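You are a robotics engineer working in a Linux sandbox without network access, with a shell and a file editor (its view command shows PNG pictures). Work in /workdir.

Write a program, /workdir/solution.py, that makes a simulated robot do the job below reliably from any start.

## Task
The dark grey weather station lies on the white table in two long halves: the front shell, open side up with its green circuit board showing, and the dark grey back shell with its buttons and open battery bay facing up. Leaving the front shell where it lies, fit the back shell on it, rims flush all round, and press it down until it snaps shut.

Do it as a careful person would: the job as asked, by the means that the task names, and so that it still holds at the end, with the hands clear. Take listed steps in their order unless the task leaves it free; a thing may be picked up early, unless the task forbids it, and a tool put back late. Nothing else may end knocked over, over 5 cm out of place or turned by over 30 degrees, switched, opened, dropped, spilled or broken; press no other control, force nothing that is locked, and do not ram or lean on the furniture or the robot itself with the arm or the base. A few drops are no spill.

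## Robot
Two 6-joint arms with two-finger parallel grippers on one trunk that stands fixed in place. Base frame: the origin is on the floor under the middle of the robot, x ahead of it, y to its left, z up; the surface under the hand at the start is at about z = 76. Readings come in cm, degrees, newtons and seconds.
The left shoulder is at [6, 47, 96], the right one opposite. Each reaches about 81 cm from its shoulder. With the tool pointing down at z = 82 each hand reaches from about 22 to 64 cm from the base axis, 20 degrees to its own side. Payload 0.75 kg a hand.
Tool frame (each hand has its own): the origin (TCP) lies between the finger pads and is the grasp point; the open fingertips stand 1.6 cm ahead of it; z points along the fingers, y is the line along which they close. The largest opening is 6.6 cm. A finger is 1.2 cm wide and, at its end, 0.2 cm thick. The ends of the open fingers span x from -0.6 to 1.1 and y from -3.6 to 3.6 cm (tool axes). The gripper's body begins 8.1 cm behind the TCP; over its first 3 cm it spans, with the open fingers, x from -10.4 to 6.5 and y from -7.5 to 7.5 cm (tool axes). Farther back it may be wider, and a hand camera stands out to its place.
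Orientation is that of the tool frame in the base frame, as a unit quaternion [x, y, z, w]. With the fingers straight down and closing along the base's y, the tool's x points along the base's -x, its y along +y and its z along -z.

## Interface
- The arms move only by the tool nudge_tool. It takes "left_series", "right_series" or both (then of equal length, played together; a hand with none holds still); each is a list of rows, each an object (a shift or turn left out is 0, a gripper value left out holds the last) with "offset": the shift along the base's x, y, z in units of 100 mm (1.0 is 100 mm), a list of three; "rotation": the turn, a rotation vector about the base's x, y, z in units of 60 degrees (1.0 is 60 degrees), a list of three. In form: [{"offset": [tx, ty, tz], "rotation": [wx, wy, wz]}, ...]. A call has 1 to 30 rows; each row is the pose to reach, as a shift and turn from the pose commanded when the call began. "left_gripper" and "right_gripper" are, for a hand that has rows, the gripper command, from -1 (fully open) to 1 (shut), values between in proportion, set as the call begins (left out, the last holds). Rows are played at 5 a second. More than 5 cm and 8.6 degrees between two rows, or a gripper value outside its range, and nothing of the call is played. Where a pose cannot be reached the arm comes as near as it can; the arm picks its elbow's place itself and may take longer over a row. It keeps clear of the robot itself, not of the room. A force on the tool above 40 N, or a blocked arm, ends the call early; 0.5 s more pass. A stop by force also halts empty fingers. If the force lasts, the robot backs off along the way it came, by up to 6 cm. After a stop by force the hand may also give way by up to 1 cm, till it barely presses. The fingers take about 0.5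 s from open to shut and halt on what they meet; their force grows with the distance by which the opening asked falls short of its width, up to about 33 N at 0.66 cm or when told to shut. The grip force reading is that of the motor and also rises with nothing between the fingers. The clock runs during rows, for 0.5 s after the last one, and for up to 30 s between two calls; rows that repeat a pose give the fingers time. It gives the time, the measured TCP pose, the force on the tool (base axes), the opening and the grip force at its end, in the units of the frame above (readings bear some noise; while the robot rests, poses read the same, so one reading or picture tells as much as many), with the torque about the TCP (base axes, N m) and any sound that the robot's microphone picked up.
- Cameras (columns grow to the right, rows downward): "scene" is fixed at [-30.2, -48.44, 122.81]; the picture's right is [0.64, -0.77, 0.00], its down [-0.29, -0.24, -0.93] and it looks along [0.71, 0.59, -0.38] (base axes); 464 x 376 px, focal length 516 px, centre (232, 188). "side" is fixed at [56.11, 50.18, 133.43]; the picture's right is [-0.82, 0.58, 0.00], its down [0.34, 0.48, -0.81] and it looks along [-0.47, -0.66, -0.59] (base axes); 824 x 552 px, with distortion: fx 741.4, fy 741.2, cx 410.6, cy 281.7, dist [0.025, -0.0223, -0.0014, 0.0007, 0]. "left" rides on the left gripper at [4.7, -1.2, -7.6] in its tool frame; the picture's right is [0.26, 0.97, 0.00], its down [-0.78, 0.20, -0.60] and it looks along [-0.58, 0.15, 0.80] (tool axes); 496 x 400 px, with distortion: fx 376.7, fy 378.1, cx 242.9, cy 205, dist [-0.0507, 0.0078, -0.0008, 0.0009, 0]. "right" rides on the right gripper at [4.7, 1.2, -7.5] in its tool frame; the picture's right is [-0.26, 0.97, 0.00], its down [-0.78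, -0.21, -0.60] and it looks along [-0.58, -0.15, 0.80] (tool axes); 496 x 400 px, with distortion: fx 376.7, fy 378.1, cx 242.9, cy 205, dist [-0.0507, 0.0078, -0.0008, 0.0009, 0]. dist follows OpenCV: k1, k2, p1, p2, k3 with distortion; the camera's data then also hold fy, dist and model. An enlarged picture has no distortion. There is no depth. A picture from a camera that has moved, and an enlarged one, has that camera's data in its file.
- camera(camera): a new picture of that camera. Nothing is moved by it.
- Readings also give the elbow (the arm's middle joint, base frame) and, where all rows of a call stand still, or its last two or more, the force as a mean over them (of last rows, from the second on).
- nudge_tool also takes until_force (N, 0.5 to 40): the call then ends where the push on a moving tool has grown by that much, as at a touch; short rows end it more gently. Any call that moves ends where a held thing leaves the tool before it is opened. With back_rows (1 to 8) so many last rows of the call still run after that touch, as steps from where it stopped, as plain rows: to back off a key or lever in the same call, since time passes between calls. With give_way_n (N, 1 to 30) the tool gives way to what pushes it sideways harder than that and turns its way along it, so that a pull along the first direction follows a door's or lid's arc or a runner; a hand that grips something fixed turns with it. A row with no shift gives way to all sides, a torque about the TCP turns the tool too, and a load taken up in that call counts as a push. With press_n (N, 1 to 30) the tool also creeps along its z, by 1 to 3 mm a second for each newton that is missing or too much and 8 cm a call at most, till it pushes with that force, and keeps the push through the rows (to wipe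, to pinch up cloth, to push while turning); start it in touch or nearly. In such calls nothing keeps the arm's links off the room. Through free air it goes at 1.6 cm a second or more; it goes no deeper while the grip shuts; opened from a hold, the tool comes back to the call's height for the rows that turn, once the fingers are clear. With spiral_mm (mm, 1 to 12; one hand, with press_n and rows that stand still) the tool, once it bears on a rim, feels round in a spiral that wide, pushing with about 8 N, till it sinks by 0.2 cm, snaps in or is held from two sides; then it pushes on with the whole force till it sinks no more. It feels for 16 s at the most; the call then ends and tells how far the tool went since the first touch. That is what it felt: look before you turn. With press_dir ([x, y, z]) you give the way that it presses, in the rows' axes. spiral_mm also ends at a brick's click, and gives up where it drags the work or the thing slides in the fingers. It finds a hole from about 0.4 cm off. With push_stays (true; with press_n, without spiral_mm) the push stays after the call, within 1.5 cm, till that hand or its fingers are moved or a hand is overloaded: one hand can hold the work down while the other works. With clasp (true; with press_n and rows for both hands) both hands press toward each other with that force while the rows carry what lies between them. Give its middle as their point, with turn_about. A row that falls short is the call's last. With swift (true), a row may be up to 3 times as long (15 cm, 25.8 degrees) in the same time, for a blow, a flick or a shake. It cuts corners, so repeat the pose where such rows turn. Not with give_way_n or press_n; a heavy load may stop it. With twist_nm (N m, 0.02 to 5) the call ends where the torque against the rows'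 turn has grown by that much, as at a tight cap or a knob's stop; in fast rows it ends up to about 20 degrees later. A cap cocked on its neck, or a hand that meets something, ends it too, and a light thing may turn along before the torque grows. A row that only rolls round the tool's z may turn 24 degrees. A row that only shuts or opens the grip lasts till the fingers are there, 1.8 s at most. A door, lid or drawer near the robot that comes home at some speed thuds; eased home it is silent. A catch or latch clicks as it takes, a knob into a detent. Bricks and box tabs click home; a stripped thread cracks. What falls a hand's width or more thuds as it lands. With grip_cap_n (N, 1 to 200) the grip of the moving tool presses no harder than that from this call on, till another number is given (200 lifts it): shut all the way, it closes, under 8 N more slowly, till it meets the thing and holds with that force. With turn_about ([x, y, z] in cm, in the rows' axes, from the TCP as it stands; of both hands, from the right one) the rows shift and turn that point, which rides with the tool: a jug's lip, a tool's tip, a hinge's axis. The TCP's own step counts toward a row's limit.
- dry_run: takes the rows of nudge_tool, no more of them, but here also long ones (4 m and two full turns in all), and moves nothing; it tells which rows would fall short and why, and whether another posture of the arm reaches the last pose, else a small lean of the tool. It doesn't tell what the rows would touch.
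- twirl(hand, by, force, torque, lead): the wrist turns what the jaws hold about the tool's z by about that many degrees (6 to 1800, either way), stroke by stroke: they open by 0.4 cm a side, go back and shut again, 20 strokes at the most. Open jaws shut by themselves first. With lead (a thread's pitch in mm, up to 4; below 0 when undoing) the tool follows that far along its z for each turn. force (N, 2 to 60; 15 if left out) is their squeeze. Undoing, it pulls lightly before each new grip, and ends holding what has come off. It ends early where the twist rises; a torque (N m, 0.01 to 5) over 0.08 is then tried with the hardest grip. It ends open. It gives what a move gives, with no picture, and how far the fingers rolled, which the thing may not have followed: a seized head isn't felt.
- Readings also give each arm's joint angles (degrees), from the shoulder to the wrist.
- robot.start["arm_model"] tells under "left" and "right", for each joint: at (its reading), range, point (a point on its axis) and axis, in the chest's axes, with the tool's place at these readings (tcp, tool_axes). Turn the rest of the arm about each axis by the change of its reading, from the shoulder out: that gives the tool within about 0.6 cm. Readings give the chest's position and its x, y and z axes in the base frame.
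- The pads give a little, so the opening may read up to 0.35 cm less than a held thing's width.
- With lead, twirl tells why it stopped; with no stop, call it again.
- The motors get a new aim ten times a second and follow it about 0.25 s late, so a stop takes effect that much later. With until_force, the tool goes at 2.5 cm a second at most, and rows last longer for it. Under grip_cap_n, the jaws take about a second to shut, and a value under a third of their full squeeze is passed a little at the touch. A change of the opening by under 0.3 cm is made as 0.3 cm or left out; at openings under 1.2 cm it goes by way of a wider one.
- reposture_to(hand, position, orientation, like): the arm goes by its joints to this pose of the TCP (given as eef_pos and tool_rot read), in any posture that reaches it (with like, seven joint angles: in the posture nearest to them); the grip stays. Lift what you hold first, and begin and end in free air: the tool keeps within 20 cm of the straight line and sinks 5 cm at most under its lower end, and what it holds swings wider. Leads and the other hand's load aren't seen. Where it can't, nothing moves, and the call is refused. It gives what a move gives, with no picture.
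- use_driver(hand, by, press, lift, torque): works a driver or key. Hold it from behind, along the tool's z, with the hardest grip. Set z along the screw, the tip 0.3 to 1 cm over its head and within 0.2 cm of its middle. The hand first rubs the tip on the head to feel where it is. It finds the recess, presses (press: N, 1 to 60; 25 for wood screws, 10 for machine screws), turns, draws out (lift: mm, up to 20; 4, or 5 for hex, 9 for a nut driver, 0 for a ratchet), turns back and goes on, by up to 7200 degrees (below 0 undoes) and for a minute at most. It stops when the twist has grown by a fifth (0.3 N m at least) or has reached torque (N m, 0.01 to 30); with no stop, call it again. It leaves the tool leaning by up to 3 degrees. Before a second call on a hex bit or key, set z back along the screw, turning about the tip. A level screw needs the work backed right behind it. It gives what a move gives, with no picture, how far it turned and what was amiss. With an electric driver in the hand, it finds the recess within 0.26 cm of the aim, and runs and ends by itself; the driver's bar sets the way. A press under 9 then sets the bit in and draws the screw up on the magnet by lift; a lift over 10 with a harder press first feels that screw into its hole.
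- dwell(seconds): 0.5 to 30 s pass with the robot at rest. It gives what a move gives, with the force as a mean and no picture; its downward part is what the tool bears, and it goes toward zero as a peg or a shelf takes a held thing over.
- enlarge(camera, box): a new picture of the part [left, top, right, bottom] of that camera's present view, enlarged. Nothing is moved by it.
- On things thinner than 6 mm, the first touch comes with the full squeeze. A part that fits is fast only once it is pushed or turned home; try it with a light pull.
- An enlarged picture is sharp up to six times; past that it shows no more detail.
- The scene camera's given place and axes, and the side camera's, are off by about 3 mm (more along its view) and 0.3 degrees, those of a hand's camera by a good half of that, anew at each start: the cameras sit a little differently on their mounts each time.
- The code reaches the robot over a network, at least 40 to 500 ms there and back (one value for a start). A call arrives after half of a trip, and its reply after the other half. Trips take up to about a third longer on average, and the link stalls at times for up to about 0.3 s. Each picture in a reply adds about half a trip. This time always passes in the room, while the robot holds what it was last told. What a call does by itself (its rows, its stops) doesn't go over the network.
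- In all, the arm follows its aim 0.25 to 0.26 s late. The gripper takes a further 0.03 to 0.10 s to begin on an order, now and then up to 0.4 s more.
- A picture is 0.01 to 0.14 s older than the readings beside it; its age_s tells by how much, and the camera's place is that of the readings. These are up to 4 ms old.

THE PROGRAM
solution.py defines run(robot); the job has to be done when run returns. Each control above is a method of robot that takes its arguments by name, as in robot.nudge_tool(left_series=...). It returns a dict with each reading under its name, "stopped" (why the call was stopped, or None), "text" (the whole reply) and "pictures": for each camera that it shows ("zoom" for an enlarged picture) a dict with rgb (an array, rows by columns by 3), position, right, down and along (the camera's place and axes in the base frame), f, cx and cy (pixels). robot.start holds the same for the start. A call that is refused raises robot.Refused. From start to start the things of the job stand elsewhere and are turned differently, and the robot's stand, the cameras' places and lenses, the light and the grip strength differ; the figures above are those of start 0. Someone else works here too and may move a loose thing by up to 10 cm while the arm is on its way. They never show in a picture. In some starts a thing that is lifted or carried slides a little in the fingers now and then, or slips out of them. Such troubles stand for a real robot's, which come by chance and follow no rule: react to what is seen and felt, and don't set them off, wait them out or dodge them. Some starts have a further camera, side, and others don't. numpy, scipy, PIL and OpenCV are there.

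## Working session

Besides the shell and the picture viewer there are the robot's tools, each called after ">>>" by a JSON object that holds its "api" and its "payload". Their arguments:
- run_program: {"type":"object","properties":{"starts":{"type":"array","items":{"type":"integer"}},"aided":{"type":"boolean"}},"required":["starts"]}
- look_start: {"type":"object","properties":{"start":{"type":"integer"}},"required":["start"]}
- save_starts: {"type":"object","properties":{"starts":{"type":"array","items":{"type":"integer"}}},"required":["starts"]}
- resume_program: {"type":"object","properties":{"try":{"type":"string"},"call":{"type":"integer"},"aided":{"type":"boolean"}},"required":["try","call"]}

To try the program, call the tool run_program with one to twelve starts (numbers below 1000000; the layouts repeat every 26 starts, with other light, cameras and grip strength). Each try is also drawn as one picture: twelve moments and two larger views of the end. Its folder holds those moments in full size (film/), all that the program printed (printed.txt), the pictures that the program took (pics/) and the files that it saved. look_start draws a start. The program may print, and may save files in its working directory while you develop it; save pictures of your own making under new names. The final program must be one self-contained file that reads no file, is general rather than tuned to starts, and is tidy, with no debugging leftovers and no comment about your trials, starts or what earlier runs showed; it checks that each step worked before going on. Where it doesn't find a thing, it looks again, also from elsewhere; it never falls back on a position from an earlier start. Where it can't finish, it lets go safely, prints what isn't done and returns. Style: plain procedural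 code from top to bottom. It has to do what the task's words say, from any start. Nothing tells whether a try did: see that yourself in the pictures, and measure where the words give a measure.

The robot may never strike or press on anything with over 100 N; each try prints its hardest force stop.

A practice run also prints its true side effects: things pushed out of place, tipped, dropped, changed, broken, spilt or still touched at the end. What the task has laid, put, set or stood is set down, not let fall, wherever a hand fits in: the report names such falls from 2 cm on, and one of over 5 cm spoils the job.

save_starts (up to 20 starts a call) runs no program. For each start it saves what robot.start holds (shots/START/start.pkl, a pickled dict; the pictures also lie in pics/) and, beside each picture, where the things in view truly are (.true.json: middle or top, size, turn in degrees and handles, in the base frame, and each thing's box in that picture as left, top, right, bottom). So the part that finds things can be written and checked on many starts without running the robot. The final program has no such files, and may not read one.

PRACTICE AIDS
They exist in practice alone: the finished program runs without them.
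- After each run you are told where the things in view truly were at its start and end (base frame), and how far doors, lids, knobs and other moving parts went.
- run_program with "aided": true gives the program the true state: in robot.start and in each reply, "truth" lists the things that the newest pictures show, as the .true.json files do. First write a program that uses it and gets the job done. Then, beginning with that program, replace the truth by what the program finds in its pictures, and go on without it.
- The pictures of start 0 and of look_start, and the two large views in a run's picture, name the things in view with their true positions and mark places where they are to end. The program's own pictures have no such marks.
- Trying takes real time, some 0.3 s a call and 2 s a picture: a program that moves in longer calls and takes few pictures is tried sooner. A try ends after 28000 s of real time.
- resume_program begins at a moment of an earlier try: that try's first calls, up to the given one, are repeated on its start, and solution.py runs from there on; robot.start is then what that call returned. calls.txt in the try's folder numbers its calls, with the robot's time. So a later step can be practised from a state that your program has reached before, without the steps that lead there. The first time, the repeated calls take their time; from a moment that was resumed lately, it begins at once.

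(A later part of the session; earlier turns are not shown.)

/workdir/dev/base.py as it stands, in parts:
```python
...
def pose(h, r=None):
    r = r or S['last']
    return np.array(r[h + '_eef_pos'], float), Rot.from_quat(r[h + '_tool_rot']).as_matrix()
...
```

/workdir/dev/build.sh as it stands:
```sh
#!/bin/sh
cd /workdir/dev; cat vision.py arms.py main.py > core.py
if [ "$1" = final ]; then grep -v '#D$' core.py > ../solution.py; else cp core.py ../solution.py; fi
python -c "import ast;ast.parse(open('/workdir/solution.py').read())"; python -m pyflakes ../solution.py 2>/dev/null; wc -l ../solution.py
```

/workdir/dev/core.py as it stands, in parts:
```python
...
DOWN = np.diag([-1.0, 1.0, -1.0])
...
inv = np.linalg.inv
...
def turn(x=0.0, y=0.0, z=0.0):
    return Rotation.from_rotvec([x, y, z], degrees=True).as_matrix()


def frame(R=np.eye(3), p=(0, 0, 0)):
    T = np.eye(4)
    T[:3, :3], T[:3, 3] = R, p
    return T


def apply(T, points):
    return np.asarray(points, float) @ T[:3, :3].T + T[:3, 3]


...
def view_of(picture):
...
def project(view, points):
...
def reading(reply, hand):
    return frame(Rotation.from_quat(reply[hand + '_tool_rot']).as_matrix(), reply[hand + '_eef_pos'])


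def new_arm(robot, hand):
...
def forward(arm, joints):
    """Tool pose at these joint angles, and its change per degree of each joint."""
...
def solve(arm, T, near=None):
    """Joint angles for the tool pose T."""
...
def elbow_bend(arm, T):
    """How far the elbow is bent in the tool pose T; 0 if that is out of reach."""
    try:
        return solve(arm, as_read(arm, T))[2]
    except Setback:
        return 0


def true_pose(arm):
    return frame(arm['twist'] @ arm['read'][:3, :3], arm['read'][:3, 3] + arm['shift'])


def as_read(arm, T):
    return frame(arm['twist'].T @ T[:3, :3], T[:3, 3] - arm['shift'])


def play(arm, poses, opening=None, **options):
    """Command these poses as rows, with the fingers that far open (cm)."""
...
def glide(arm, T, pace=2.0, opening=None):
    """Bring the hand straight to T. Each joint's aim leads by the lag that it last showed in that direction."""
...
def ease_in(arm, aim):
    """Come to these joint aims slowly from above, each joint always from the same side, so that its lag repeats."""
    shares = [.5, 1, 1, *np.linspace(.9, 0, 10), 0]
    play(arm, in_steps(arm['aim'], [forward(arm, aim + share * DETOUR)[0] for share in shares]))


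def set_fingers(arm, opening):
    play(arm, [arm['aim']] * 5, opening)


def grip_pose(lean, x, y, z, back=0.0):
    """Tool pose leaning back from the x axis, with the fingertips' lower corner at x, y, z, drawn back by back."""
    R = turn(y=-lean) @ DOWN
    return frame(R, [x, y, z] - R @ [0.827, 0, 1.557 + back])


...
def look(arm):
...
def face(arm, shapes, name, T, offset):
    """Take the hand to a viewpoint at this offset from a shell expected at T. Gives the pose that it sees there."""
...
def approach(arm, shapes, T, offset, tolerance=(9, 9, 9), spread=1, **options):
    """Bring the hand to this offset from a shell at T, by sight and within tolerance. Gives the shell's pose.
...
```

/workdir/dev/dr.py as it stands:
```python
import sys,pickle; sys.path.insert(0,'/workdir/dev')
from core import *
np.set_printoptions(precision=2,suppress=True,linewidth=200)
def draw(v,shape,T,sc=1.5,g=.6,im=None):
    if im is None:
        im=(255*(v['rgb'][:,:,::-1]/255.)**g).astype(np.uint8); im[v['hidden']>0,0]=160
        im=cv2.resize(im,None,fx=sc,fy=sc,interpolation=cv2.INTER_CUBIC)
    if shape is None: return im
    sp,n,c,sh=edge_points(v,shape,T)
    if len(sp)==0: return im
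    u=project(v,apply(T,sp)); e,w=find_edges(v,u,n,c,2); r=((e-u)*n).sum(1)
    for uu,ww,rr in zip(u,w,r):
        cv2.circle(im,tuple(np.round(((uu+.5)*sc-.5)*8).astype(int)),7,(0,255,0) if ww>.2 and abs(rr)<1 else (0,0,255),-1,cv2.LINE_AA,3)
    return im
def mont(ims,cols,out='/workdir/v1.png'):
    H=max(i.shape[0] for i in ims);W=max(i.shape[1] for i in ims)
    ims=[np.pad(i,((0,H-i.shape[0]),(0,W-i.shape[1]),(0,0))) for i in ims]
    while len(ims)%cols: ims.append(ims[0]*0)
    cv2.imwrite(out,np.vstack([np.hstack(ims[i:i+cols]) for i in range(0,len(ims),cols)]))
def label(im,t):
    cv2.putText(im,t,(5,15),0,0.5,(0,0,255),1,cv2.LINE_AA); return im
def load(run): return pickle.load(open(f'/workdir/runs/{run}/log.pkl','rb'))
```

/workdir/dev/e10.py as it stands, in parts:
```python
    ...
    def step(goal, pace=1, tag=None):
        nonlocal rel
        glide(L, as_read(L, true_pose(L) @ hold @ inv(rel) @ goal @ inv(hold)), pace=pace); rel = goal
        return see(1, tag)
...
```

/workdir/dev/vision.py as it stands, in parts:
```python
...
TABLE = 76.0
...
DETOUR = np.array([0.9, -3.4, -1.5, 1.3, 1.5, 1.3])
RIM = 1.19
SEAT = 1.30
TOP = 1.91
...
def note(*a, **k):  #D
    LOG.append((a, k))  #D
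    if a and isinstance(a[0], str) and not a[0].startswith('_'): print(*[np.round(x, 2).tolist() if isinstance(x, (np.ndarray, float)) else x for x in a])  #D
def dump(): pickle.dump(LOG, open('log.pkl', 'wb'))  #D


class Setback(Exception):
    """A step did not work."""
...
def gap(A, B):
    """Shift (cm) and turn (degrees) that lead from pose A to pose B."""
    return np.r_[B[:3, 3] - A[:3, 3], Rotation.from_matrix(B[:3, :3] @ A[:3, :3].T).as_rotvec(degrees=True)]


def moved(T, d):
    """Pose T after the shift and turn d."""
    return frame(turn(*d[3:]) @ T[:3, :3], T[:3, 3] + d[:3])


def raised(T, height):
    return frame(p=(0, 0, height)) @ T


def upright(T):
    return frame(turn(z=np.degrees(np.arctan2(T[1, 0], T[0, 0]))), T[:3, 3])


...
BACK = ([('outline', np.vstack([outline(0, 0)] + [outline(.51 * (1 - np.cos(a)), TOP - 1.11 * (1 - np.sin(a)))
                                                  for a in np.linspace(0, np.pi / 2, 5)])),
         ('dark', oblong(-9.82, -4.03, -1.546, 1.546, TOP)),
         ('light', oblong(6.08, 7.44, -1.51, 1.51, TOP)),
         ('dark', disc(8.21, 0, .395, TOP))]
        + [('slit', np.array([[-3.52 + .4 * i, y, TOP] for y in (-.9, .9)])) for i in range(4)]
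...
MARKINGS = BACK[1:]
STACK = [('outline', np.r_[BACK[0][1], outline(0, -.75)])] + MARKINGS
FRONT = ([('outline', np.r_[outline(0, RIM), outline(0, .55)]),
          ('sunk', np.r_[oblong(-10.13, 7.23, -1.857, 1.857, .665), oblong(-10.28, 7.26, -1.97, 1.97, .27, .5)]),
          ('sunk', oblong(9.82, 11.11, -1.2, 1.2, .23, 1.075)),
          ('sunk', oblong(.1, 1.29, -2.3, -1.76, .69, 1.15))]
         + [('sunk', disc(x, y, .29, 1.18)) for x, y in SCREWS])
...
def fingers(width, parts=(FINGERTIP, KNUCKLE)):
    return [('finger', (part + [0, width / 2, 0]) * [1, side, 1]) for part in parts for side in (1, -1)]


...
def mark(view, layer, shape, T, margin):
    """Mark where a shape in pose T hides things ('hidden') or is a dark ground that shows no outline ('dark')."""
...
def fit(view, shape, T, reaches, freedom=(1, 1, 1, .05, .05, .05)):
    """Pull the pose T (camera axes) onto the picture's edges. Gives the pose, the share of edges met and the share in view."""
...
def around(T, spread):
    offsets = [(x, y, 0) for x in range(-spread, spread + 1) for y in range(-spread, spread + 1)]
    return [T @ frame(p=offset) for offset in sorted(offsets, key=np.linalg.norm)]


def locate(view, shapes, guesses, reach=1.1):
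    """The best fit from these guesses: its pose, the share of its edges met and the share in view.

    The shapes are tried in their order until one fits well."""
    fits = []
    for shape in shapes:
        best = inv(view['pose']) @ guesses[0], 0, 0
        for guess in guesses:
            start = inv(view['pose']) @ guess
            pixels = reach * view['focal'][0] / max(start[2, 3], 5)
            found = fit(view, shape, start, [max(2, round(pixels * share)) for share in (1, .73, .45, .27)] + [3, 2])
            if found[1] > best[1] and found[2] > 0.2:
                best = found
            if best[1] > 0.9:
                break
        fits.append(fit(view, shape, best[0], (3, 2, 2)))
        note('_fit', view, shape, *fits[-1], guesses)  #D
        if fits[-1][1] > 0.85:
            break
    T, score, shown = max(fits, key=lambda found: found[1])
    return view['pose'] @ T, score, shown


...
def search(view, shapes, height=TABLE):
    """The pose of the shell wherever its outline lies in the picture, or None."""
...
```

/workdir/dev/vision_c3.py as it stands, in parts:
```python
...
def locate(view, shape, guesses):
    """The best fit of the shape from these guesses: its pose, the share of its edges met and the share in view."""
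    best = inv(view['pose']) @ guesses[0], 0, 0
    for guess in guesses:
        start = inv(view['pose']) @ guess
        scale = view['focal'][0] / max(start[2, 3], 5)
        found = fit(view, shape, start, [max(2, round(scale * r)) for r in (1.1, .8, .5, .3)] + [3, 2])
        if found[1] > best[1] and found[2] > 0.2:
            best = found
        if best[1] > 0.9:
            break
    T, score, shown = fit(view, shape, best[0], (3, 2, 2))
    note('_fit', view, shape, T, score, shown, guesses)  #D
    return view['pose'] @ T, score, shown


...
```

>>> {"api": "run_program", "payload": {"starts": [1,13,7,8], "aided": true}}

```text
start 1: the program ran to its end; ended at 336 s after 237 calls; force stops 0; side effects: none; picture: runs/029_start1/film.png
truly, at the start (base frame, cm): grey station front shell middle [40.4, -14.0, 76.7], turned -99.0 degrees; grey station back shell middle [40.0, 20.0, 77.0], turned -90.0 degrees; grey station second battery slot spring middle [39.3, 24.4, 77.0], slid to -0.0 (shut 0.0, open 0.2); grey station alarm button middle [38.2, 15.5, 77.8], slid to -0.0 (shut 0.0, open 0.1); grey station hour button middle [39.4, 15.5, 77.8], slid to -0.0 (shut 0.0, open 0.1); grey station unit button middle [40.6, 15.5, 77.8], slid to -0.0 (shut 0.0, open 0.1); grey station channel button middle [41.8, 15.5, 77.7], slid to -0.0 (shut 0.0, open 0.1); grey station first battery slot spring middle [40.8, 29.4, 77.0], slid to -0.0 (shut 0.0, open 0.2); cross-head screwdriver middle [58.0, 19.5, 76.9], turned -70.0 degrees; plastic pry tool middle [53.8, 5.9, 76.3], turned -94.0 degrees; circuit brush middle [53.8, -30.2, 76.9], turned 86.0 degrees; sensor channel switch middle [67.4, 32.4, 78.9], slid to 0.0 (shut 0.0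, open 1.6); sensor send button middle [70.2, 29.1, 78.7], slid to -0.0 (shut 0.0, open 0.1); outdoor sensor middle [68.5, 33.5, 77.3], turned -82.0 degrees; sensor cover middle [68.0, 37.1, 78.6], turned -82.0 degrees; battery tester middle [57.0, 51.5, 77.1], turned -96.0 degrees
truly, at the end (base frame, cm): grey station front shell middle [40.4, -13.4, 76.7], turned -98.0 degrees; grey station talk button middle [38.8, -25.1, 76.8], slid to -0.0 (shut 0.0, open 0.1); grey station hour button middle [39.2, -17.8, 79.0], slid to -0.0 (shut 0.0, open 0.1); grey station alarm button middle [38.0, -17.6, 79.0], slid to -0.0 (shut 0.0, open 0.1); grey station unit button middle [40.4, -17.9, 79.0], slid to -0.0 (shut 0.0, open 0.1); grey station channel button middle [41.6, -18.1, 79.0], slid to -0.0 (shut 0.0, open 0.1); cross-head screwdriver middle [58.0, 19.5, 76.9], turned -70.0 degrees; grey station back shell middle [40.4, -13.4, 78.3], turned -97.0 degrees; circuit brush middle [53.8, -30.2, 76.9], turned 86.0 degrees; grey station second battery slot spring middle [40.2, -8.9, 78.2], slid to -0.0 (shut 0.0, open 0.2); plastic pry tool middle [53.8, 5.9, 76.3], turned -94.0 degrees; grey station first battery slot spring middle [42.3, -4.2, 78.2], slid to -0.0 (shut 0.0, open 0.2); stand cord middle [61.6, -35.7, 76.5]; weather station stand middle [72.8, 12.5, 78.9], turned -134.0 degrees; case screw middle [70.8, -8.7, 76.1], turned -19.0 degrees
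truly, parts that move: grey station second battery slot spring slides from 0 (shut) to 2 (open) mm: -0 at the start, -0 to -0 on the way, -0 at the end; grey station alarm button slides from 0 (shut) to 1 (open) mm: -0 at the start, -0 to -0 on the way, -0 at the end; grey station hour button slides from 0 (shut) to 1 (open) mm: -0 at the start, -0 to -0 on the way, -0 at the end; grey station unit button slides from 0 (shut) to 1 (open) mm: -0 at the start, -0 to -0 on the way, -0 at the end; grey station channel button slides from 0 (shut) to 1 (open) mm: -0 at the start, -0 to -0 on the way, -0 at the end; grey station first battery slot spring slides from 0 (shut) to 2 (open) mm: -0 at the start, -0 to -0 on the way, -0 at the end; sensor channel switch slides from 0 (shut) to 16 (open) mm: 0 at the start, 0 to 0 on the way, 0 at the end; sensor send button slides from 0 (shut) to 1 (open) mm: -0 at the start, -0 to -0 on the way, -0 at the end
0.28 4 13 down [0.01, 0.05, 0.24, 0.17, 0.11, 0.11] laid [0.06, 0.06, 0.12, 0.15, 0.02, -0.04] h 0.14 front [0.0, 0.0, 0.1, 0.0] rel [0.0, 0.0, 1.6]
0.1 1 4 down [-0.06, 0.06, 0.23, 0.29, -0.2, -0.19] laid [-0.03, 0.06, 0.08, 0.24, 0.04, -0.26] h 0.1 front [0.0, 0.4, 0.1, 0.0] rel [0.0, 0.0, 1.6]
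0.28 1 5 down [-0.04, -0.01, 0.21, 0.08, 0.02, -0.08] laid [-0.04, 0.02, 0.1, 0.16, 0.07, -0.2] h 0.12 front [0.2, 0.1, 0.1, 0.0] rel [0.0, 0.0, 1.6]
0.1 1 5 down [0.0, 0.02, 0.1, 0.33, 0.04, 0.09] laid [0.03, 0.02, 0.07, 0.18, 0.09, -0.04] h 0.1 front [0.1, 0.0, 0.1, 0.0] rel [0.0, -0.1, 1.6]
0.28 1 7 down [-0.02, 0.03, 0.39, -0.12, 0.19, 0.06] laid [0.03, -0.0, 0.07, 0.13, 0.12, 0.12] h 0.1 front [0.2, 0.1, 0.0, 0.0] rel [0.0, 0.0, 1.6]

start 13: the program ran to its end; ended at 345 s after 232 calls; force stops 0; side effects: none; picture: runs/029_start13/film.png
truly, at the start (base frame, cm): grey station front shell middle [36.6, -13.1, 76.7], turned -86.0 degrees; grey station back shell middle [35.0, 15.0, 77.0], turned -90.0 degrees; grey station channel button middle [36.8, 10.5, 77.7], slid to -0.0 (shut 0.0, open 0.1); grey station unit button middle [35.6, 10.5, 77.8], slid to -0.0 (shut 0.0, open 0.1); grey station hour button middle [34.4, 10.5, 77.8], slid to -0.0 (shut 0.0, open 0.1); grey station first battery slot spring middle [35.8, 24.3, 77.0], slid to -0.0 (shut 0.0, open 0.2); grey station alarm button middle [33.2, 10.5, 77.8], slid to -0.0 (shut 0.0, open 0.1); grey station talk button middle [37.4, -24.9, 76.8], slid to -0.0 (shut 0.0, open 0.1); cross-head screwdriver middle [53.0, 14.5, 76.9], turned -70.0 degrees; plastic pry tool middle [48.8, 0.9, 76.3], turned -94.0 degrees; circuit brush middle [48.8, -35.3, 76.9], turned 86.0 degrees; sensor channel switch middle [62.4, 27.4, 78.9], slid to 0.0 (shut 0.0, open 1.6); sensor send button middle [65.2, 24.1, 78.7], slid to -0.0 (shut 0.0, open 0.1); tester button middle [50.4, 43.4, 78.4], slid to -0.0 (shut 0.0, open 0.1); outdoor sensor middle [63.5, 28.5, 77.3], turned -82.0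 degrees; sensor cover middle [63.0, 32.1, 78.6], turned -82.0 degrees
truly, at the end (base frame, cm): grey station front shell middle [36.6, -12.1, 76.7], turned -88.0 degrees; grey station talk button middle [37.0, -24.0, 76.8], slid to -0.0 (shut 0.0, open 0.1); grey station unit button middle [37.4, -16.6, 79.0], slid to -0.0 (shut 0.0, open 0.1); grey station hour button middle [36.2, -16.6, 79.0], slid to -0.0 (shut 0.0, open 0.1); grey station channel button middle [38.6, -16.5, 79.0], slid to -0.0 (shut 0.0, open 0.1); grey station alarm button middle [35.0, -16.7, 79.0], slid to -0.0 (shut 0.0, open 0.1); tester button middle [50.4, 43.4, 78.4], slid to -0.0 (shut 0.0, open 0.1); circuit brush middle [48.8, -35.3, 76.9], turned 86.0 degrees; cross-head screwdriver middle [53.0, 14.5, 76.9], turned -70.0 degrees; grey station back shell middle [36.6, -12.1, 78.3], turned -88.0 degrees; battery tester middle [52.0, 46.5, 77.1], turned -96.0 degrees; sensor channel switch middle [62.4, 27.4, 78.9], slid to 0.0 (shut 0.0, open 1.6); grey station second battery slot spring middle [35.7, -7.7, 78.2], slid to -0.0 (shut 0.0, open 0.2); sensor cover middle [63.0, 32.1, 78.6], turned -82.0 degrees; outdoor sensor middle [63.5, 28.5, 77.3], turned -82.0 degrees; stand cord middle [56.6, -40.8, 76.5]
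truly, parts that move: grey station channel button slides from 0 (shut) to 1 (open) mm: -0 at the start, -0 to -0 on the way, -0 at the end; grey station unit button slides from 0 (shut) to 1 (open) mm: -0 at the start, -0 to -0 on the way, -0 at the end; grey station hour button slides from 0 (shut) to 1 (open) mm: -0 at the start, -0 to -0 on the way, -0 at the end; grey station first battery slot spring slides from 0 (shut) to 2 (open) mm: -0 at the start, -0 to -0 on the way, -0 at the end; grey station alarm button slides from 0 (shut) to 1 (open) mm: -0 at the start, -0 to -0 on the way, -0 at the end; grey station talk button slides from 0 (shut) to 1 (open) mm: -0 at the start, -0 to -0 on the way, -0 at the end; sensor channel switch slides from 0 (shut) to 16 (open) mm: 0 at the start, 0 to 0 on the way, 0 at the end; sensor send button slides from 0 (shut) to 1 (open) mm: -0 at the start, -0 to -0 on the way, -0 at the end
0.28 1 7 down [-0.18, -0.06, 0.09, 0.04, 0.42, -0.05] laid [-0.09, -0.07, 0.06, -0.35, -0.08, -0.03] h 0.1 front [0.0, 0.0, 0.1, 0.0] rel [0.0, 0.0, 1.6]
0.1 1 4 down [-0.11, -0.07, 0.11, 0.43, 0.27, -0.18] laid [-0.06, -0.09, 0.05, -0.07, 0.02, -0.09] h 0.06 front [0.1, 0.2, 0.1, 0.0] rel [0.0, 0.0, 1.6]
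0.28 1 2 down [-0.01, 0.02, 0.24, -0.23, -0.04, -0.14] laid [-0.01, 0.03, 0.11, -0.39, -0.07, -0.03] h 0.14 front [0.2, 0.0, 0.1, 0.0] rel [0.0, 0.0, 1.6]
0.1 1 3 down [-0.1, -0.02, 0.11, 0.07, 0.18, -0.26] laid [-0.08, -0.04, 0.06, -0.36, -0.02, -0.2] h 0.09 front [0.1, 0.0, 0.1, 0.0] rel [0.0, 0.1, 1.6]
0.28 1 5 down [-0.12, 0.01, 0.14, -0.31, 0.33, -0.07] laid [-0.09, 0.02, 0.07, -0.13, -0.07, -0.04] h 0.1 front [0.2, 0.2, 0.2, 0.0] rel [0.0, 0.0, 1.6]

start 7: the program ran to its end; ended at 378 s after 256 calls; force stops 0; side effects: none; picture: runs/029_start7/film.png
truly, at the start (base frame, cm): grey station front shell middle [36.7, -16.2, 76.7], turned -82.0 degrees; grey station alarm button middle [33.2, 10.5, 77.8], slid to -0.0 (shut 0.0, open 0.1); grey station hour button middle [34.4, 10.5, 77.8], slid to -0.0 (shut 0.0, open 0.1); grey station unit button middle [35.6, 10.5, 77.8], slid to -0.0 (shut 0.0, open 0.1); grey station channel button middle [36.8, 10.5, 77.7], slid to -0.0 (shut 0.0, open 0.1); grey station back shell middle [35.0, 15.0, 77.0], turned -90.0 degrees; grey station second battery slot spring middle [34.3, 19.4, 77.0], slid to -0.0 (shut 0.0, open 0.2); grey station talk button middle [38.4, -27.9, 76.8], slid to -0.0 (shut 0.0, open 0.1); grey station first battery slot spring middle [35.8, 24.3, 77.0], slid to -0.0 (shut 0.0, open 0.2); plastic pry tool middle [48.8, 0.9, 76.3], turned -94.0 degrees; cross-head screwdriver middle [53.0, 14.5, 76.9], turned -70.0 degrees; circuit brush middle [48.8, -35.3, 76.9], turned 86.0 degrees; stand cord middle [56.6, -40.8, 76.5]; sensor channel switch middle [62.4, 27.4, 78.9], slid to 0.0 (shut 0.0, open 1.6); sensor send button middle [65.2, 24.1, 78.7], slid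 to -0.0 (shut 0.0, open 0.1); outdoor sensor middle [63.5, 28.5, 77.3], turned -82.0 degrees
truly, at the end (base frame, cm): grey station front shell middle [35.6, -14.9, 76.7], turned -84.0 degrees; grey station talk button middle [36.8, -26.7, 76.8], slid to -0.0 (shut 0.0, open 0.1); grey station channel button middle [37.9, -19.1, 79.1], slid to -0.0 (shut 0.0, open 0.1); grey station unit button middle [36.7, -19.3, 79.1], slid to -0.0 (shut 0.0, open 0.1); grey station hour button middle [35.5, -19.4, 79.1], slid to -0.0 (shut 0.0, open 0.1); grey station alarm button middle [34.4, -19.5, 79.1], slid to -0.0 (shut 0.0, open 0.1); circuit brush middle [48.8, -35.3, 76.9], turned 86.0 degrees; grey station back shell middle [35.6, -14.9, 78.3], turned -83.0 degrees; tester button middle [50.4, 43.4, 78.4], slid to -0.0 (shut 0.0, open 0.1); cross-head screwdriver middle [53.0, 14.5, 76.9], turned -70.0 degrees; battery tester middle [52.0, 46.5, 77.1], turned -96.0 degrees; grey station second battery slot spring middle [34.4, -10.5, 78.3], slid to -0.0 (shut 0.0, open 0.2); stand cord middle [56.6, -40.8, 76.5]; sensor cover middle [63.0, 32.1, 78.6], turned -82.0 degrees; battery tester slot spring middle [52.6, 52.0, 77.9], slid to -0.0 (shut 0.0, open 0.2); outdoor sensor middle [63.5, 28.5, 77.3], turned -82.0 degrees
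truly, parts that move: grey station alarm button slides from 0 (shut) to 1 (open) mm: -0 at the start, -0 to -0 on the way, -0 at the end; grey station hour button slides from 0 (shut) to 1 (open) mm: -0 at the start, -0 to -0 on the way, -0 at the end; grey station unit button slides from 0 (shut) to 1 (open) mm: -0 at the start, -0 to -0 on the way, -0 at the end; grey station channel button slides from 0 (shut) to 1 (open) mm: -0 at the start, -0 to -0 on the way, -0 at the end; grey station second battery slot spring slides from 0 (shut) to 2 (open) mm: -0 at the start, -0 to -0 on the way, -0 at the end; grey station talk button slides from 0 (shut) to 1 (open) mm: -0 at the start, -0 to -0 on the way, -0 at the end; grey station first battery slot spring slides from 0 (shut) to 2 (open) mm: -0 at the start, -0 to -0 on the way, -0 at the end; sensor channel switch slides from 0 (shut) to 16 (open) mm: 0 at the start, 0 to 0 on the way, 0 at the end
0.28 3 12 down [-0.08, 0.0, 0.27, 0.06, 0.14, 0.08] laid [-0.18, -0.05, 0.05, -0.08, 0.08, -0.0] h 0.07 front [0.0, 0.0, 0.4, 0.1] rel [-0.1, -0.1, 1.6]
0.1 1 5 down [-0.05, -0.01, 0.07, -0.08, -0.0, 0.05] laid [-0.01, 0.01, 0.05, -0.23, 0.08, 0.06] h 0.09 front [0.0, 0.3, 0.1, 0.0] rel [0.0, 0.0, 1.6]
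0.28 1 4 down [-0.15, 0.01, 0.11, 0.15, 0.21, 0.01] laid [-0.16, -0.01, 0.06, -0.04, 0.07, 0.15] h 0.07 front [0.5, 0.0, 0.2, 0.0] rel [0.0, 0.1, 1.6]
0.1 1 7 down [-0.02, -0.01, 0.18, -0.09, -0.1, -0.12] laid [-0.05, -0.02, 0.11, -0.02, -0.07, 0.03] h 0.13 front [0.1, 0.3, 0.2, 0.0] rel [0.2, 0.2, 1.6]
0.28 1 6 down [-0.06, 0.07, 0.13, 0.44, -0.1, -0.12] laid [-0.05, 0.05, 0.1, -0.08, 0.04, 0.05] h 0.12 front [0.1, 0.0, 0.1, 0.0] rel [0.0, 0.0, 1.6]

start 8: the program ran to its end; ended at 236 s after 137 calls; force stops 0; side effects: none; picture: runs/029_start8/film.png
truly, at the start (base frame, cm): grey station front shell middle [33.8, -16.5, 76.7], turned -92.0 degrees; grey station channel button middle [36.8, 10.5, 77.7], slid to -0.0 (shut 0.0, open 0.1); grey station unit button middle [35.6, 10.5, 77.8], slid to -0.0 (shut 0.0, open 0.1); grey station hour button middle [34.4, 10.5, 77.8], slid to -0.0 (shut 0.0, open 0.1); grey station alarm button middle [33.2, 10.5, 77.8], slid to -0.0 (shut 0.0, open 0.1); grey station back shell middle [35.0, 15.0, 77.0], turned -90.0 degrees; grey station second battery slot spring middle [34.3, 19.4, 77.0], slid to -0.0 (shut 0.0, open 0.2); grey station first battery slot spring middle [35.8, 24.3, 77.0], slid to -0.0 (shut 0.0, open 0.2); cross-head screwdriver middle [53.0, 14.5, 76.9], turned -70.0 degrees; plastic pry tool middle [48.8, 0.9, 76.3], turned -94.0 degrees; circuit brush middle [48.8, -35.3, 76.9], turned 86.0 degrees; sensor channel switch middle [62.4, 27.4, 78.9], slid to 0.0 (shut 0.0, open 1.6); sensor send button middle [65.2, 24.1, 78.7], slid to -0.0 (shut 0.0, open 0.1); weather station stand middle [67.8, 7.4, 78.9], turned -134.0 degrees; outdoor sensor middle [63.5, 28.5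, 77.3], turned -82.0 degrees; sensor cover middle [63.0, 32.1, 78.6], turned -82.0 degrees
truly, at the end (base frame, cm): grey station front shell middle [33.3, -16.2, 76.7], turned -93.0 degrees; grey station channel button middle [34.1, -22.1, 79.1], slid to -0.0 (shut 0.0, open 0.1); grey station unit button middle [32.9, -22.0, 79.1], slid to -0.0 (shut 0.0, open 0.1); grey station hour button middle [31.8, -21.9, 79.1], slid to -0.0 (shut 0.0, open 0.1); grey station alarm button middle [30.6, -21.8, 79.1], slid to -0.0 (shut 0.0, open 0.1); grey station back shell middle [32.7, -17.5, 78.3], turned -95.0 degrees; circuit brush middle [48.8, -35.3, 76.9], turned 86.0 degrees; grey station second battery slot spring middle [32.4, -13.0, 78.3], slid to -0.0 (shut 0.0, open 0.2); cross-head screwdriver middle [53.0, 14.5, 76.9], turned -70.0 degrees; grey station first battery slot spring middle [34.3, -8.2, 78.3], slid to -0.0 (shut 0.0, open 0.2); stand cord middle [56.6, -40.8, 76.5]; plastic pry tool middle [48.8, 0.9, 76.3], turned -94.0 degrees; screw tray middle [67.0, -38.5, 76.8], turned -95.0 degrees; battery charger middle [63.5, -55.0, 77.3], turned -86.0 degrees; weather station stand middle [67.8, 7.4, 78.9], turned -134.0 degrees; grey station battery cover middle [72.6, -25.9, 76.2], turned -154.0 degrees
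truly, parts that move: grey station channel button slides from 0 (shut) to 1 (open) mm: -0 at the start, -0 to -0 on the way, -0 at the end; grey station unit button slides from 0 (shut) to 1 (open) mm: -0 at the start, -0 to -0 on the way, -0 at the end; grey station hour button slides from 0 (shut) to 1 (open) mm: -0 at the start, -0 to -0 on the way, -0 at the end; grey station alarm button slides from 0 (shut) to 1 (open) mm: -0 at the start, -0 to -0 on the way, -0 at the end; grey station second battery slot spring slides from 0 (shut) to 2 (open) mm: -0 at the start, -0 to -0 on the way, -0 at the end; grey station first battery slot spring slides from 0 (shut) to 2 (open) mm: -0 at the start, -0 to -0 on the way, -0 at the end; sensor channel switch slides from 0 (shut) to 16 (open) mm: 0 at the start, 0 to 0 on the way, 0 at the end; sensor send button slides from 0 (shut) to 1 (open) mm: -0 at the start, -0 to -0 on the way, -0 at the end
Setback the held shell cannot be made out
0.1 1 3 down [0.0, 0.04, 0.1, 0.06, -0.02, 0.05] laid [0.01, 0.01, 0.05, 0.06, -0.04, 0.16] h 0.06 front [0.0, 0.0, 0.0, 0.0] rel [0.0, 0.0, 1.6]
Setback the held shell cannot be made out
Setback the held shell cannot be made out
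Setback the held shell cannot be made out
```

```bash
cd /workdir/dev; python - <<'E'
from dr import *
log=load('029_start8'); n=0; ims=[]; last=None
for a,k in log:
    if a[0]=='_fit': n+=1; last=a
    if a[0]=='_held':
        print(n-1,np.round(a[1],2),np.round(a[2],2),a[3])
        if a[1]<.7: ims.append(label(draw(last[1],last[2],last[3],1),f'{n-1} {a[1]:.2f}'))
mont(ims,4)
E
```

```text
24 0.54 0.21 [-0.77  0.81  0.57 -2.47 -0.02 -0.13]
37 1.0 0.24 [-0.9   0.98  0.46 -2.46  0.79  6.51]
40 0.88 0.79 [-0.08 -1.39 -0.38 -0.41 -0.22 -0.93]
43 0.94 0.9 [ 0.11 -1.76 -0.17 -1.06 -0.3  -1.01]
44 0.97 0.84 [ 0.11 -0.11 -0.29  1.59 -0.2  -1.47]
45 0.99 0.84 [-0.03  0.02  0.11 -0.54  0.04 -0.17]
46 0.98 0.86 [ 0.02  0.03 -0.06  0.04 -0.05  0.08]
47 0.99 0.83 [ 0.    0.04  0.1   0.06 -0.02  0.05]
55 0.47 0.2 [-3.25 -0.92 -0.03 -3.46 -1.84 -0.29]
68 0.47 0.2 [-3.27 -0.82  0.07 -3.94 -1.21 -0.28]
101 0.58 0.2 [-3.17 -0.13 -0.09 -1.37 -1.29  0.37]
```

View /workdir/v1.png

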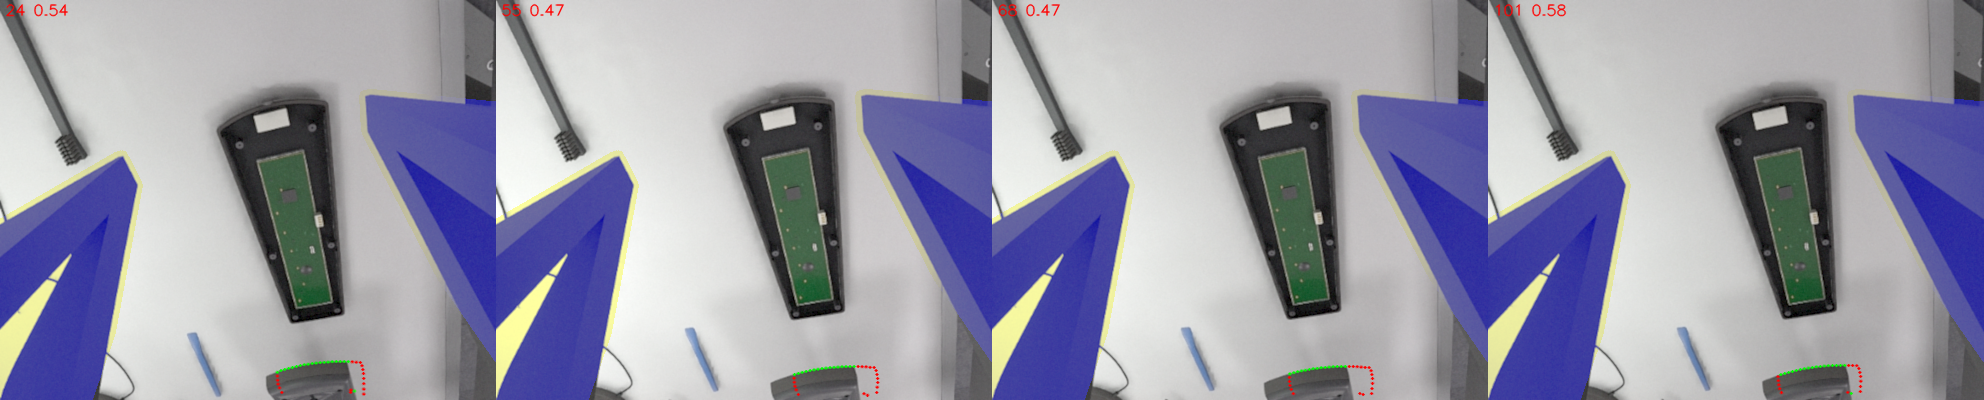

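```bash
cd /workdir/dev; python - <<'E'
from dr import *
s=pickle.load(open('/workdir/shots/8/start.pkl','rb'))
v=view_of(s['pictures']['right']); M=inv(reading(s,'right'))@v['pose']
for lean,x in ((0,15.7),(0,14),(0,13),(4,15.7)):
    W=frame(turn(z=180)@turn(y=-lean)@DOWN,[x,0,20]); C=inv(W@M)
    print(lean,x,'cam',(W@M)[:3,3],project(v,apply(C,[[11.7,0,1],[-11.7,0,1]]+[[l+11.7,0,5.5] for l in (-24,-20,-18,-14)]))[:,1].round())
import glob
for r in sorted(glob.glob('/workdir/runs/02[569]*')):
    log=load(r.split('/')[-1]); 
    for i,(a,k) in enumerate(log):
        if a[0] in('leg','_leg'):
            f=[b for b,_ in log[:i] if b[0]=='_fit'][-1]
            print(r[-11:],project(f[1],apply(f[3],[[11.7,0,1],[-11.7,0,1]])).round().tolist(),np.round(a[2],1)); break
E
```

```text
0 15.7 cam [20.35 -1.25 27.61] [ 78. 292. 331. 306. 292. 261.]
0 14 cam [18.65 -1.25 27.61] [ 55. 281. 321. 294. 280. 246.]
0 13 cam [17.65 -1.25 27.61] [ 40. 275. 315. 287. 272. 237.]
4 15.7 cam [20.87 -1.25 27.27] [ 59. 270. 309. 285. 272. 242.]
025_start11 [[239.0, 72.0], [297.0, 283.0]] [ 0.1  0.7  0.2 -0.5 -0.5  0.5]
025_start14 [[264.0, 81.0], [324.0, 287.0]] [-0.6 -3.5 -0.4 -4.4 -0.3 -2.9]
025_start21 [[252.0, 83.0], [315.0, 287.0]] [ 0.2 -2.7 -0.8 -1.   4.4  2.5]
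/025_start3 [[245.0, 84.0], [302.0, 284.0]] [-0.1 -1.3  0.1 -1.6  0.2 -0.7]
/026_start1 [[247.0, 95.0], [301.0, 302.0]] [-0.4  0.2 -0.3 -0.1  1.1 -1.3]
026_start10 [[217.0, 73.0], [283.0, 283.0]] [ 0.4 -1.5 -0.9 -1.5  0.2 -2.9]
026_start13 [[248.0, 75.0], [314.0, 282.0]] [-0.4 -3.  -0.4 -0.9  0.2 -0.9]
/026_start2 [[243.0, 87.0], [305.0, 295.0]] [-0.3 -1.1 -0.1 -0.3  0.7 -2.1]
/026_start7 [[257.0, 54.0], [307.0, 269.0]] [-0.3  0.6 -0.2 -0.6  2.5 -3.1]
/026_start8 [[267.0, 104.0], [316.0, 317.0]] [-0.8  1.   0.7 -1.7  0.7  5.5]
/029_start1 [[246.0, 94.0], [300.0, 301.0]] [-0.3  0.1 -0.3 -0.4  1.1 -1.1]
029_start13 [[248.0, 74.0], [314.0, 281.0]] [-0.3 -3.  -0.6 -0.9  0.7 -0.4]
/029_start7 [[257.0, 55.0], [307.0, 270.0]] [-0.3  0.6 -0.2 -0.5  2.7 -3.7]
/029_start8 [[269.0, 103.0], [317.0, 315.0]] [-0.9  1.   0.4 -2.5  0.9  6.5]
```

```bash
cd /workdir/dev; cp main.py main_c4a.py; python - <<'E'
s=open('vision.py').read()
s=s.replace("def locate(view, shapes, guesses, reach=1.1):","def locate(view, shapes, guesses):")
s=s.replace("""            pixels = reach * view['focal'][0] / max(start[2, 3], 5)
            found = fit(view, shape, start, [max(2, round(pixels * share)) for share in (1, .73, .45, .27)] + [3, 2])
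""","""            scale = view['focal'][0] / max(start[2, 3], 5)
            found = fit(view, shape, start, [max(2, round(scale * cm)) for cm in (1.1, .8, .5, .3)] + [3, 2])
""")
open('vision.py','w').write(s)
E
cat > main.py <<'E'
# ---------------------------------------------------------------- the job

WATCH = frame(turn(z=180) @ DOWN, [15.7, 0, 20])
PINCH = np.array([-6.5, 0, 0.8])
ENDS = np.array([[-11.7, 0, 0], [11.7, 0, 0]])


def choose_grip(left, back, front):
    """A pinch of the battery bay's side wall with which the arm reaches both shells, not stretched if possible."""
    grips = [grip_pose(lean, -6.3, 2.38 * side, 0.55)
             for side, lean in ((1, 25), (1, 32), (-1, 25), (-1, 32), (1, 38), (-1, 38), (-1, 43), (-1, 48))]
    bends = [min(elbow_bend(left, back @ grip), elbow_bend(left, raised(front, RIM) @ grip), 38) for grip in grips]
    note('grip' if np.argmax(bends) else '_grip', int(np.argmax(bends)), max(bends))  #D
    if max(bends) < 15:
        raise Setback("the shells are out of the left arm's reach")
    return grips[int(np.argmax(bends))]


def take_hold(left, back, front):
    """Pinch the back shell by the wall of its battery bay. Gives the pose in which it lies."""
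    shapes = [BACK, STACK, MARKINGS]
    back = face(left, shapes, 'back', back, grip_pose(15, -14, 0, 0, 11))
    grip = choose_grip(left, back, front)
    back = approach(left, shapes, back, raised(grip, 4.5))
    back = approach(left, shapes, back, raised(grip, 2.2), (.4, .25, .5), opening=3.4)
    back = approach(left, shapes, back, grip, (.35, .3, .2), spread=0)
    set_fingers(left, 0)
    if not 1.2 < left['width'] < 2.2:
        raise Setback('the fingers have missed the wall of the battery bay')
    left['hold'] = inv(true_pose(left)) @ back
    return back


def droop(angle):
    """The held shell's move when its wide end sinks by this angle between the fingers."""
    return frame(turn(y=angle), PINCH - turn(y=angle) @ PINCH)


def see_held(left, right, front, expected, spread):
    """The held shell's pose in the front shell's axes as the right hand sees it, and that picture."""
    view = look(right)
    mark(view, 'hidden', fingers(left['width']), front @ expected @ inv(left['hold']), 4)
    mark(view, 'dark', FRONT[:1], front, 3)
    guesses = [T @ droop(angle) for angle in (0, 6, 12) for T in around(front @ expected, spread)]
    seen, score, _ = locate(view, [BACK], guesses)
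    note('held' if score < .8 else '_held', score, _, gap(expected, inv(front) @ seen))  #D
    if score < 0.65:
        seen = search(view, [BACK], guesses[0][2, 3])
    if seen is None:
        raise Setback('the held shell cannot be made out')
    sunk = gap(np.eye(4), inv(true_pose(left) @ left['hold']) @ seen)[4]
    note('sunk' if abs(sunk) > 3 else '_sunk', sunk)  #D
    if abs(sunk) > 3:
        left['hold'] = left['hold'] @ droop(sunk)
    if -left['hold'][2, 2] < np.cos(np.radians(52)):
        raise Setback('the back shell hangs too steeply in the fingers')
    return inv(front) @ seen, view


def hand_for(left, now, goal):
    """The left hand's pose that takes the held shell from now to goal, both in the front shell's axes."""
    return true_pose(left) @ left['hold'] @ inv(now) @ goal @ inv(left['hold'])


def carry(left, right, front):
    """Carry the shell low over the front shell, checking both on the way. Gives the front's pose and the shell's on it."""
    glide(left, raised(true_pose(left), 2.8), 0.6)
    now = inv(front) @ true_pose(left) @ left['hold']
    for x, spread in ((-19, 4), (-12, 2)):
        goal = frame(turn(y=-6), (x, 0, 3.7))
        for _ in range(5):
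            glide(left, hand_for(left, now, goal), 1.5)
            now, view = see_held(left, right, front, goal, spread)
            held = front @ now
            view['dark'][:] = 0
            mark(view, 'hidden', BACK[:1], held, 6)
            seen, score, _ = locate(view, [FRONT], around(front, 2))
            note('leg' if score < .85 or np.abs(gap(front, seen)[[0, 1, 2, 5]]).max() > .1 or np.abs(gap(goal, now)[:3]).max() > 4 else '_leg', x, gap(goal, now), 'front', score, _, gap(front, seen))  #D
            in_place = score > 0.7 and np.linalg.norm(gap(front, seen)[:3]) < 2.5
            front = seen if in_place else face(right, [FRONT], 'front', None, WATCH)
            now = inv(front) @ held
            miss = gap(goal, now)
            if np.linalg.norm(miss[:2]) < spread and miss[2] > -1 and miss[4] < 4:
                break
        else:
            raise Setback('the back shell cannot be brought up to the front shell')
    goal = frame(turn(y=-3), (0, 0, RIM + 2))
    glide(left, hand_for(left, now, goal), 1.0)
    return front, see_held(left, right, front, goal, 2)[0]


def lay_on(left, right, front, now):
    """Line the shell up over the front shell by repeating one slow approach, lower it onto the rim and let go."""
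    lags, likely_lag = [], left['lag'][(DETOUR < 0).astype(int), range(6)]
    for count in range(20):
        goal = frame(p=(0.05, 0, SEAT + (1.3 if count == 0 else 0.65)))
        goal = moved(goal, np.array(FORCE[0] if FORCE else [0] * 6))  #D
        aim = solve(left, as_read(left, hand_for(left, now, goal))) + (np.mean(lags[-4:], 0) if lags else likely_lag)
        ease_in(left, aim)
        lags.append(aim - solve(left, left['read']))
        now = see_held(left, right, front, goal, 1)[0]
        miss = np.abs(apply(now, ENDS) - apply(goal, ENDS))
        note('_cycle', count, gap(goal, now), miss)  #D
        if count > 0 and (miss < np.array([.045, .04, .2]) + 0.005 * count).all():
            break
    else:
        raise Setback('the shells cannot be lined up')
    down = raised(now, SEAT + 0.15 - now[2, 3])
    way = solve(left, as_read(left, hand_for(left, now, down))) - solve(left, left['read'])
    play(left, [forward(left, aim + share * way)[0] for share in [*np.linspace(.1, 1, 10), 1]])
    note('down', count, gap(frame(p=(0, 0, SEAT)), see_held(left, right, front, down, 0)[0])); FORCE[:1] = []  #D
    withdraw(left)


def withdraw(left):
    """Open the fingers, rise and go aside."""
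    left['hold'] = None
    if left['width'] < 3:
        set_fingers(left, 3.4)
    glide(left, raised(true_pose(left), 4), 0.8)
    T = true_pose(left)
    glide(left, frame(T[:3, :3], [T[0, 3], max(T[1, 3], 30), TABLE + 18]), 2.5, opening=6.6)


def check_laid(right, front):
    """Make sure that the back shell has come to lie on the front shell's rim. Gives its pose."""
    view = look(right)
    mark(view, 'dark', FRONT[:1], front, 3)
    seat = raised(front, SEAT)
    back, score, _ = locate(view, [BACK], around(seat, 1))
    note('laid', score, gap(np.eye(4), inv(seat) @ back))  #D
    if score < 0.6 or np.abs(apply(inv(seat) @ back, ENDS) - ENDS).max() > 0.35:
        raise Setback("the back shell does not lie flush on the front shell")
    return back


def press(right, back):
    """Press on the middle of the back shell, clear of its buttons, a little harder each time until it snaps."""
    touch = upright(back) @ frame(turn(z=180) @ DOWN, [0.4, 0, TOP + 1.56])
    back = approach(right, [STACK, MARKINGS], back, inv(back) @ raised(touch, 6), pace=2.0)  #D
    touch = upright(back) @ frame(turn(z=180) @ DOWN, [0.4, 0, TOP + 1.56])  #D
    glide(right, raised(touch, 3), 2.0, opening=0)
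    glide(right, raised(touch, 0.3), 0.8)
    outward = touch[:2, 3] - right['points'][0, :2]
    way = np.r_[-0.2 * outward / np.linalg.norm(outward), -1]
    note('_touch', gap(touch, true_pose(right))[:3])  #D
    for newtons in (12, 18, 23, 27):
        play(right, [right['aim']] * 15, press_n=newtons, press_dir=(way / np.linalg.norm(way)).tolist())
        note('press' if 'snap' in right['sounds'] or newtons == 27 else '_press', newtons, gap(touch, true_pose(right))[:3])  #D
        if 'snap' in right['sounds']:
            break
    glide(right, frame(p=-9 * way) @ true_pose(right), 1.0)
    if 'snap' not in right['sounds']:
        raise Setback('the shells have not snapped under the press')


def set_down(left, spot):
    """Level the held shell and put it back where it was taken from."""
    held = true_pose(left) @ left['hold']
    if np.linalg.norm(gap(held, spot)[:2]) > 3:
        for T in (upright(held), spot):
            glide(left, frame(T[:3, :3] @ turn(y=-4), [*T[:2, 3], TABLE + 4]) @ inv(left['hold']), 1.2)
    glide(left, raised(spot, -0.2) @ inv(left['hold']), 0.5)


def stand_back(right, front):
    """Lift the right hand off the shells and take it back to its viewpoint."""
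    if true_pose(right)[2, 3] < TABLE + 10:
        glide(right, raised(true_pose(right), 6), 1.0)
    if front is not None:
        glide(right, front @ WATCH, 2.5, opening=6.6)


def attempt(step, arm, *arguments):
    """Do a step that makes things safe; its failure must not keep the next one from being done."""
    try:
        step(arm, *arguments)
    except (Setback, arm['robot'].Refused) as trouble:
        print('Setback:', trouble)


FORCE = []  #D
def run(robot):
    try: job(robot)  #D
    finally: dump()  #D
def job(robot):  #D
    left, right = new_arm(robot, 'left'), new_arm(robot, 'right')
    front = back = None
    for _ in range(8):
        try:
            if back is None or np.linalg.norm(gap(back, front)[:2]) > 24:
                front = face(right, [FRONT], 'front', front, WATCH)
            back = take_hold(left, back, front)
            front, now = carry(left, right, front)
            lay_on(left, right, front, now)
            back = raised(front, SEAT)
            press(right, check_laid(right, front))
        except (Setback, robot.Refused) as trouble:
            print('Setback:', trouble)
            if left['hold'] is not None:
                if left['width'] > 1:
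                    attempt(set_down, left, back)
                back = true_pose(left) @ left['hold']
                back[2, 3] = TABLE + 0.5
            attempt(withdraw, left)
            attempt(stand_back, right, front)
        if 'snap' in left['sounds'] + right['sounds']:
            print('The back shell has snapped shut on the front shell.')
            return
    print('Not done: the back shell has not snapped shut on the front shell.')
E
python - <<'E'
s=open('/workdir/dev/main.py').read()
s=s.replace("""    back = approach(right, [STACK, MARKINGS], back, inv(back) @ raised(touch, 6), pace=2.0)  #D
    touch = upright(back) @ frame(turn(z=180) @ DOWN, [0.4, 0, TOP + 1.56])  #D
""","")
open('/workdir/dev/main.py','w').write(s)
E
./build.sh
```

```text
707 ../solution.py
```

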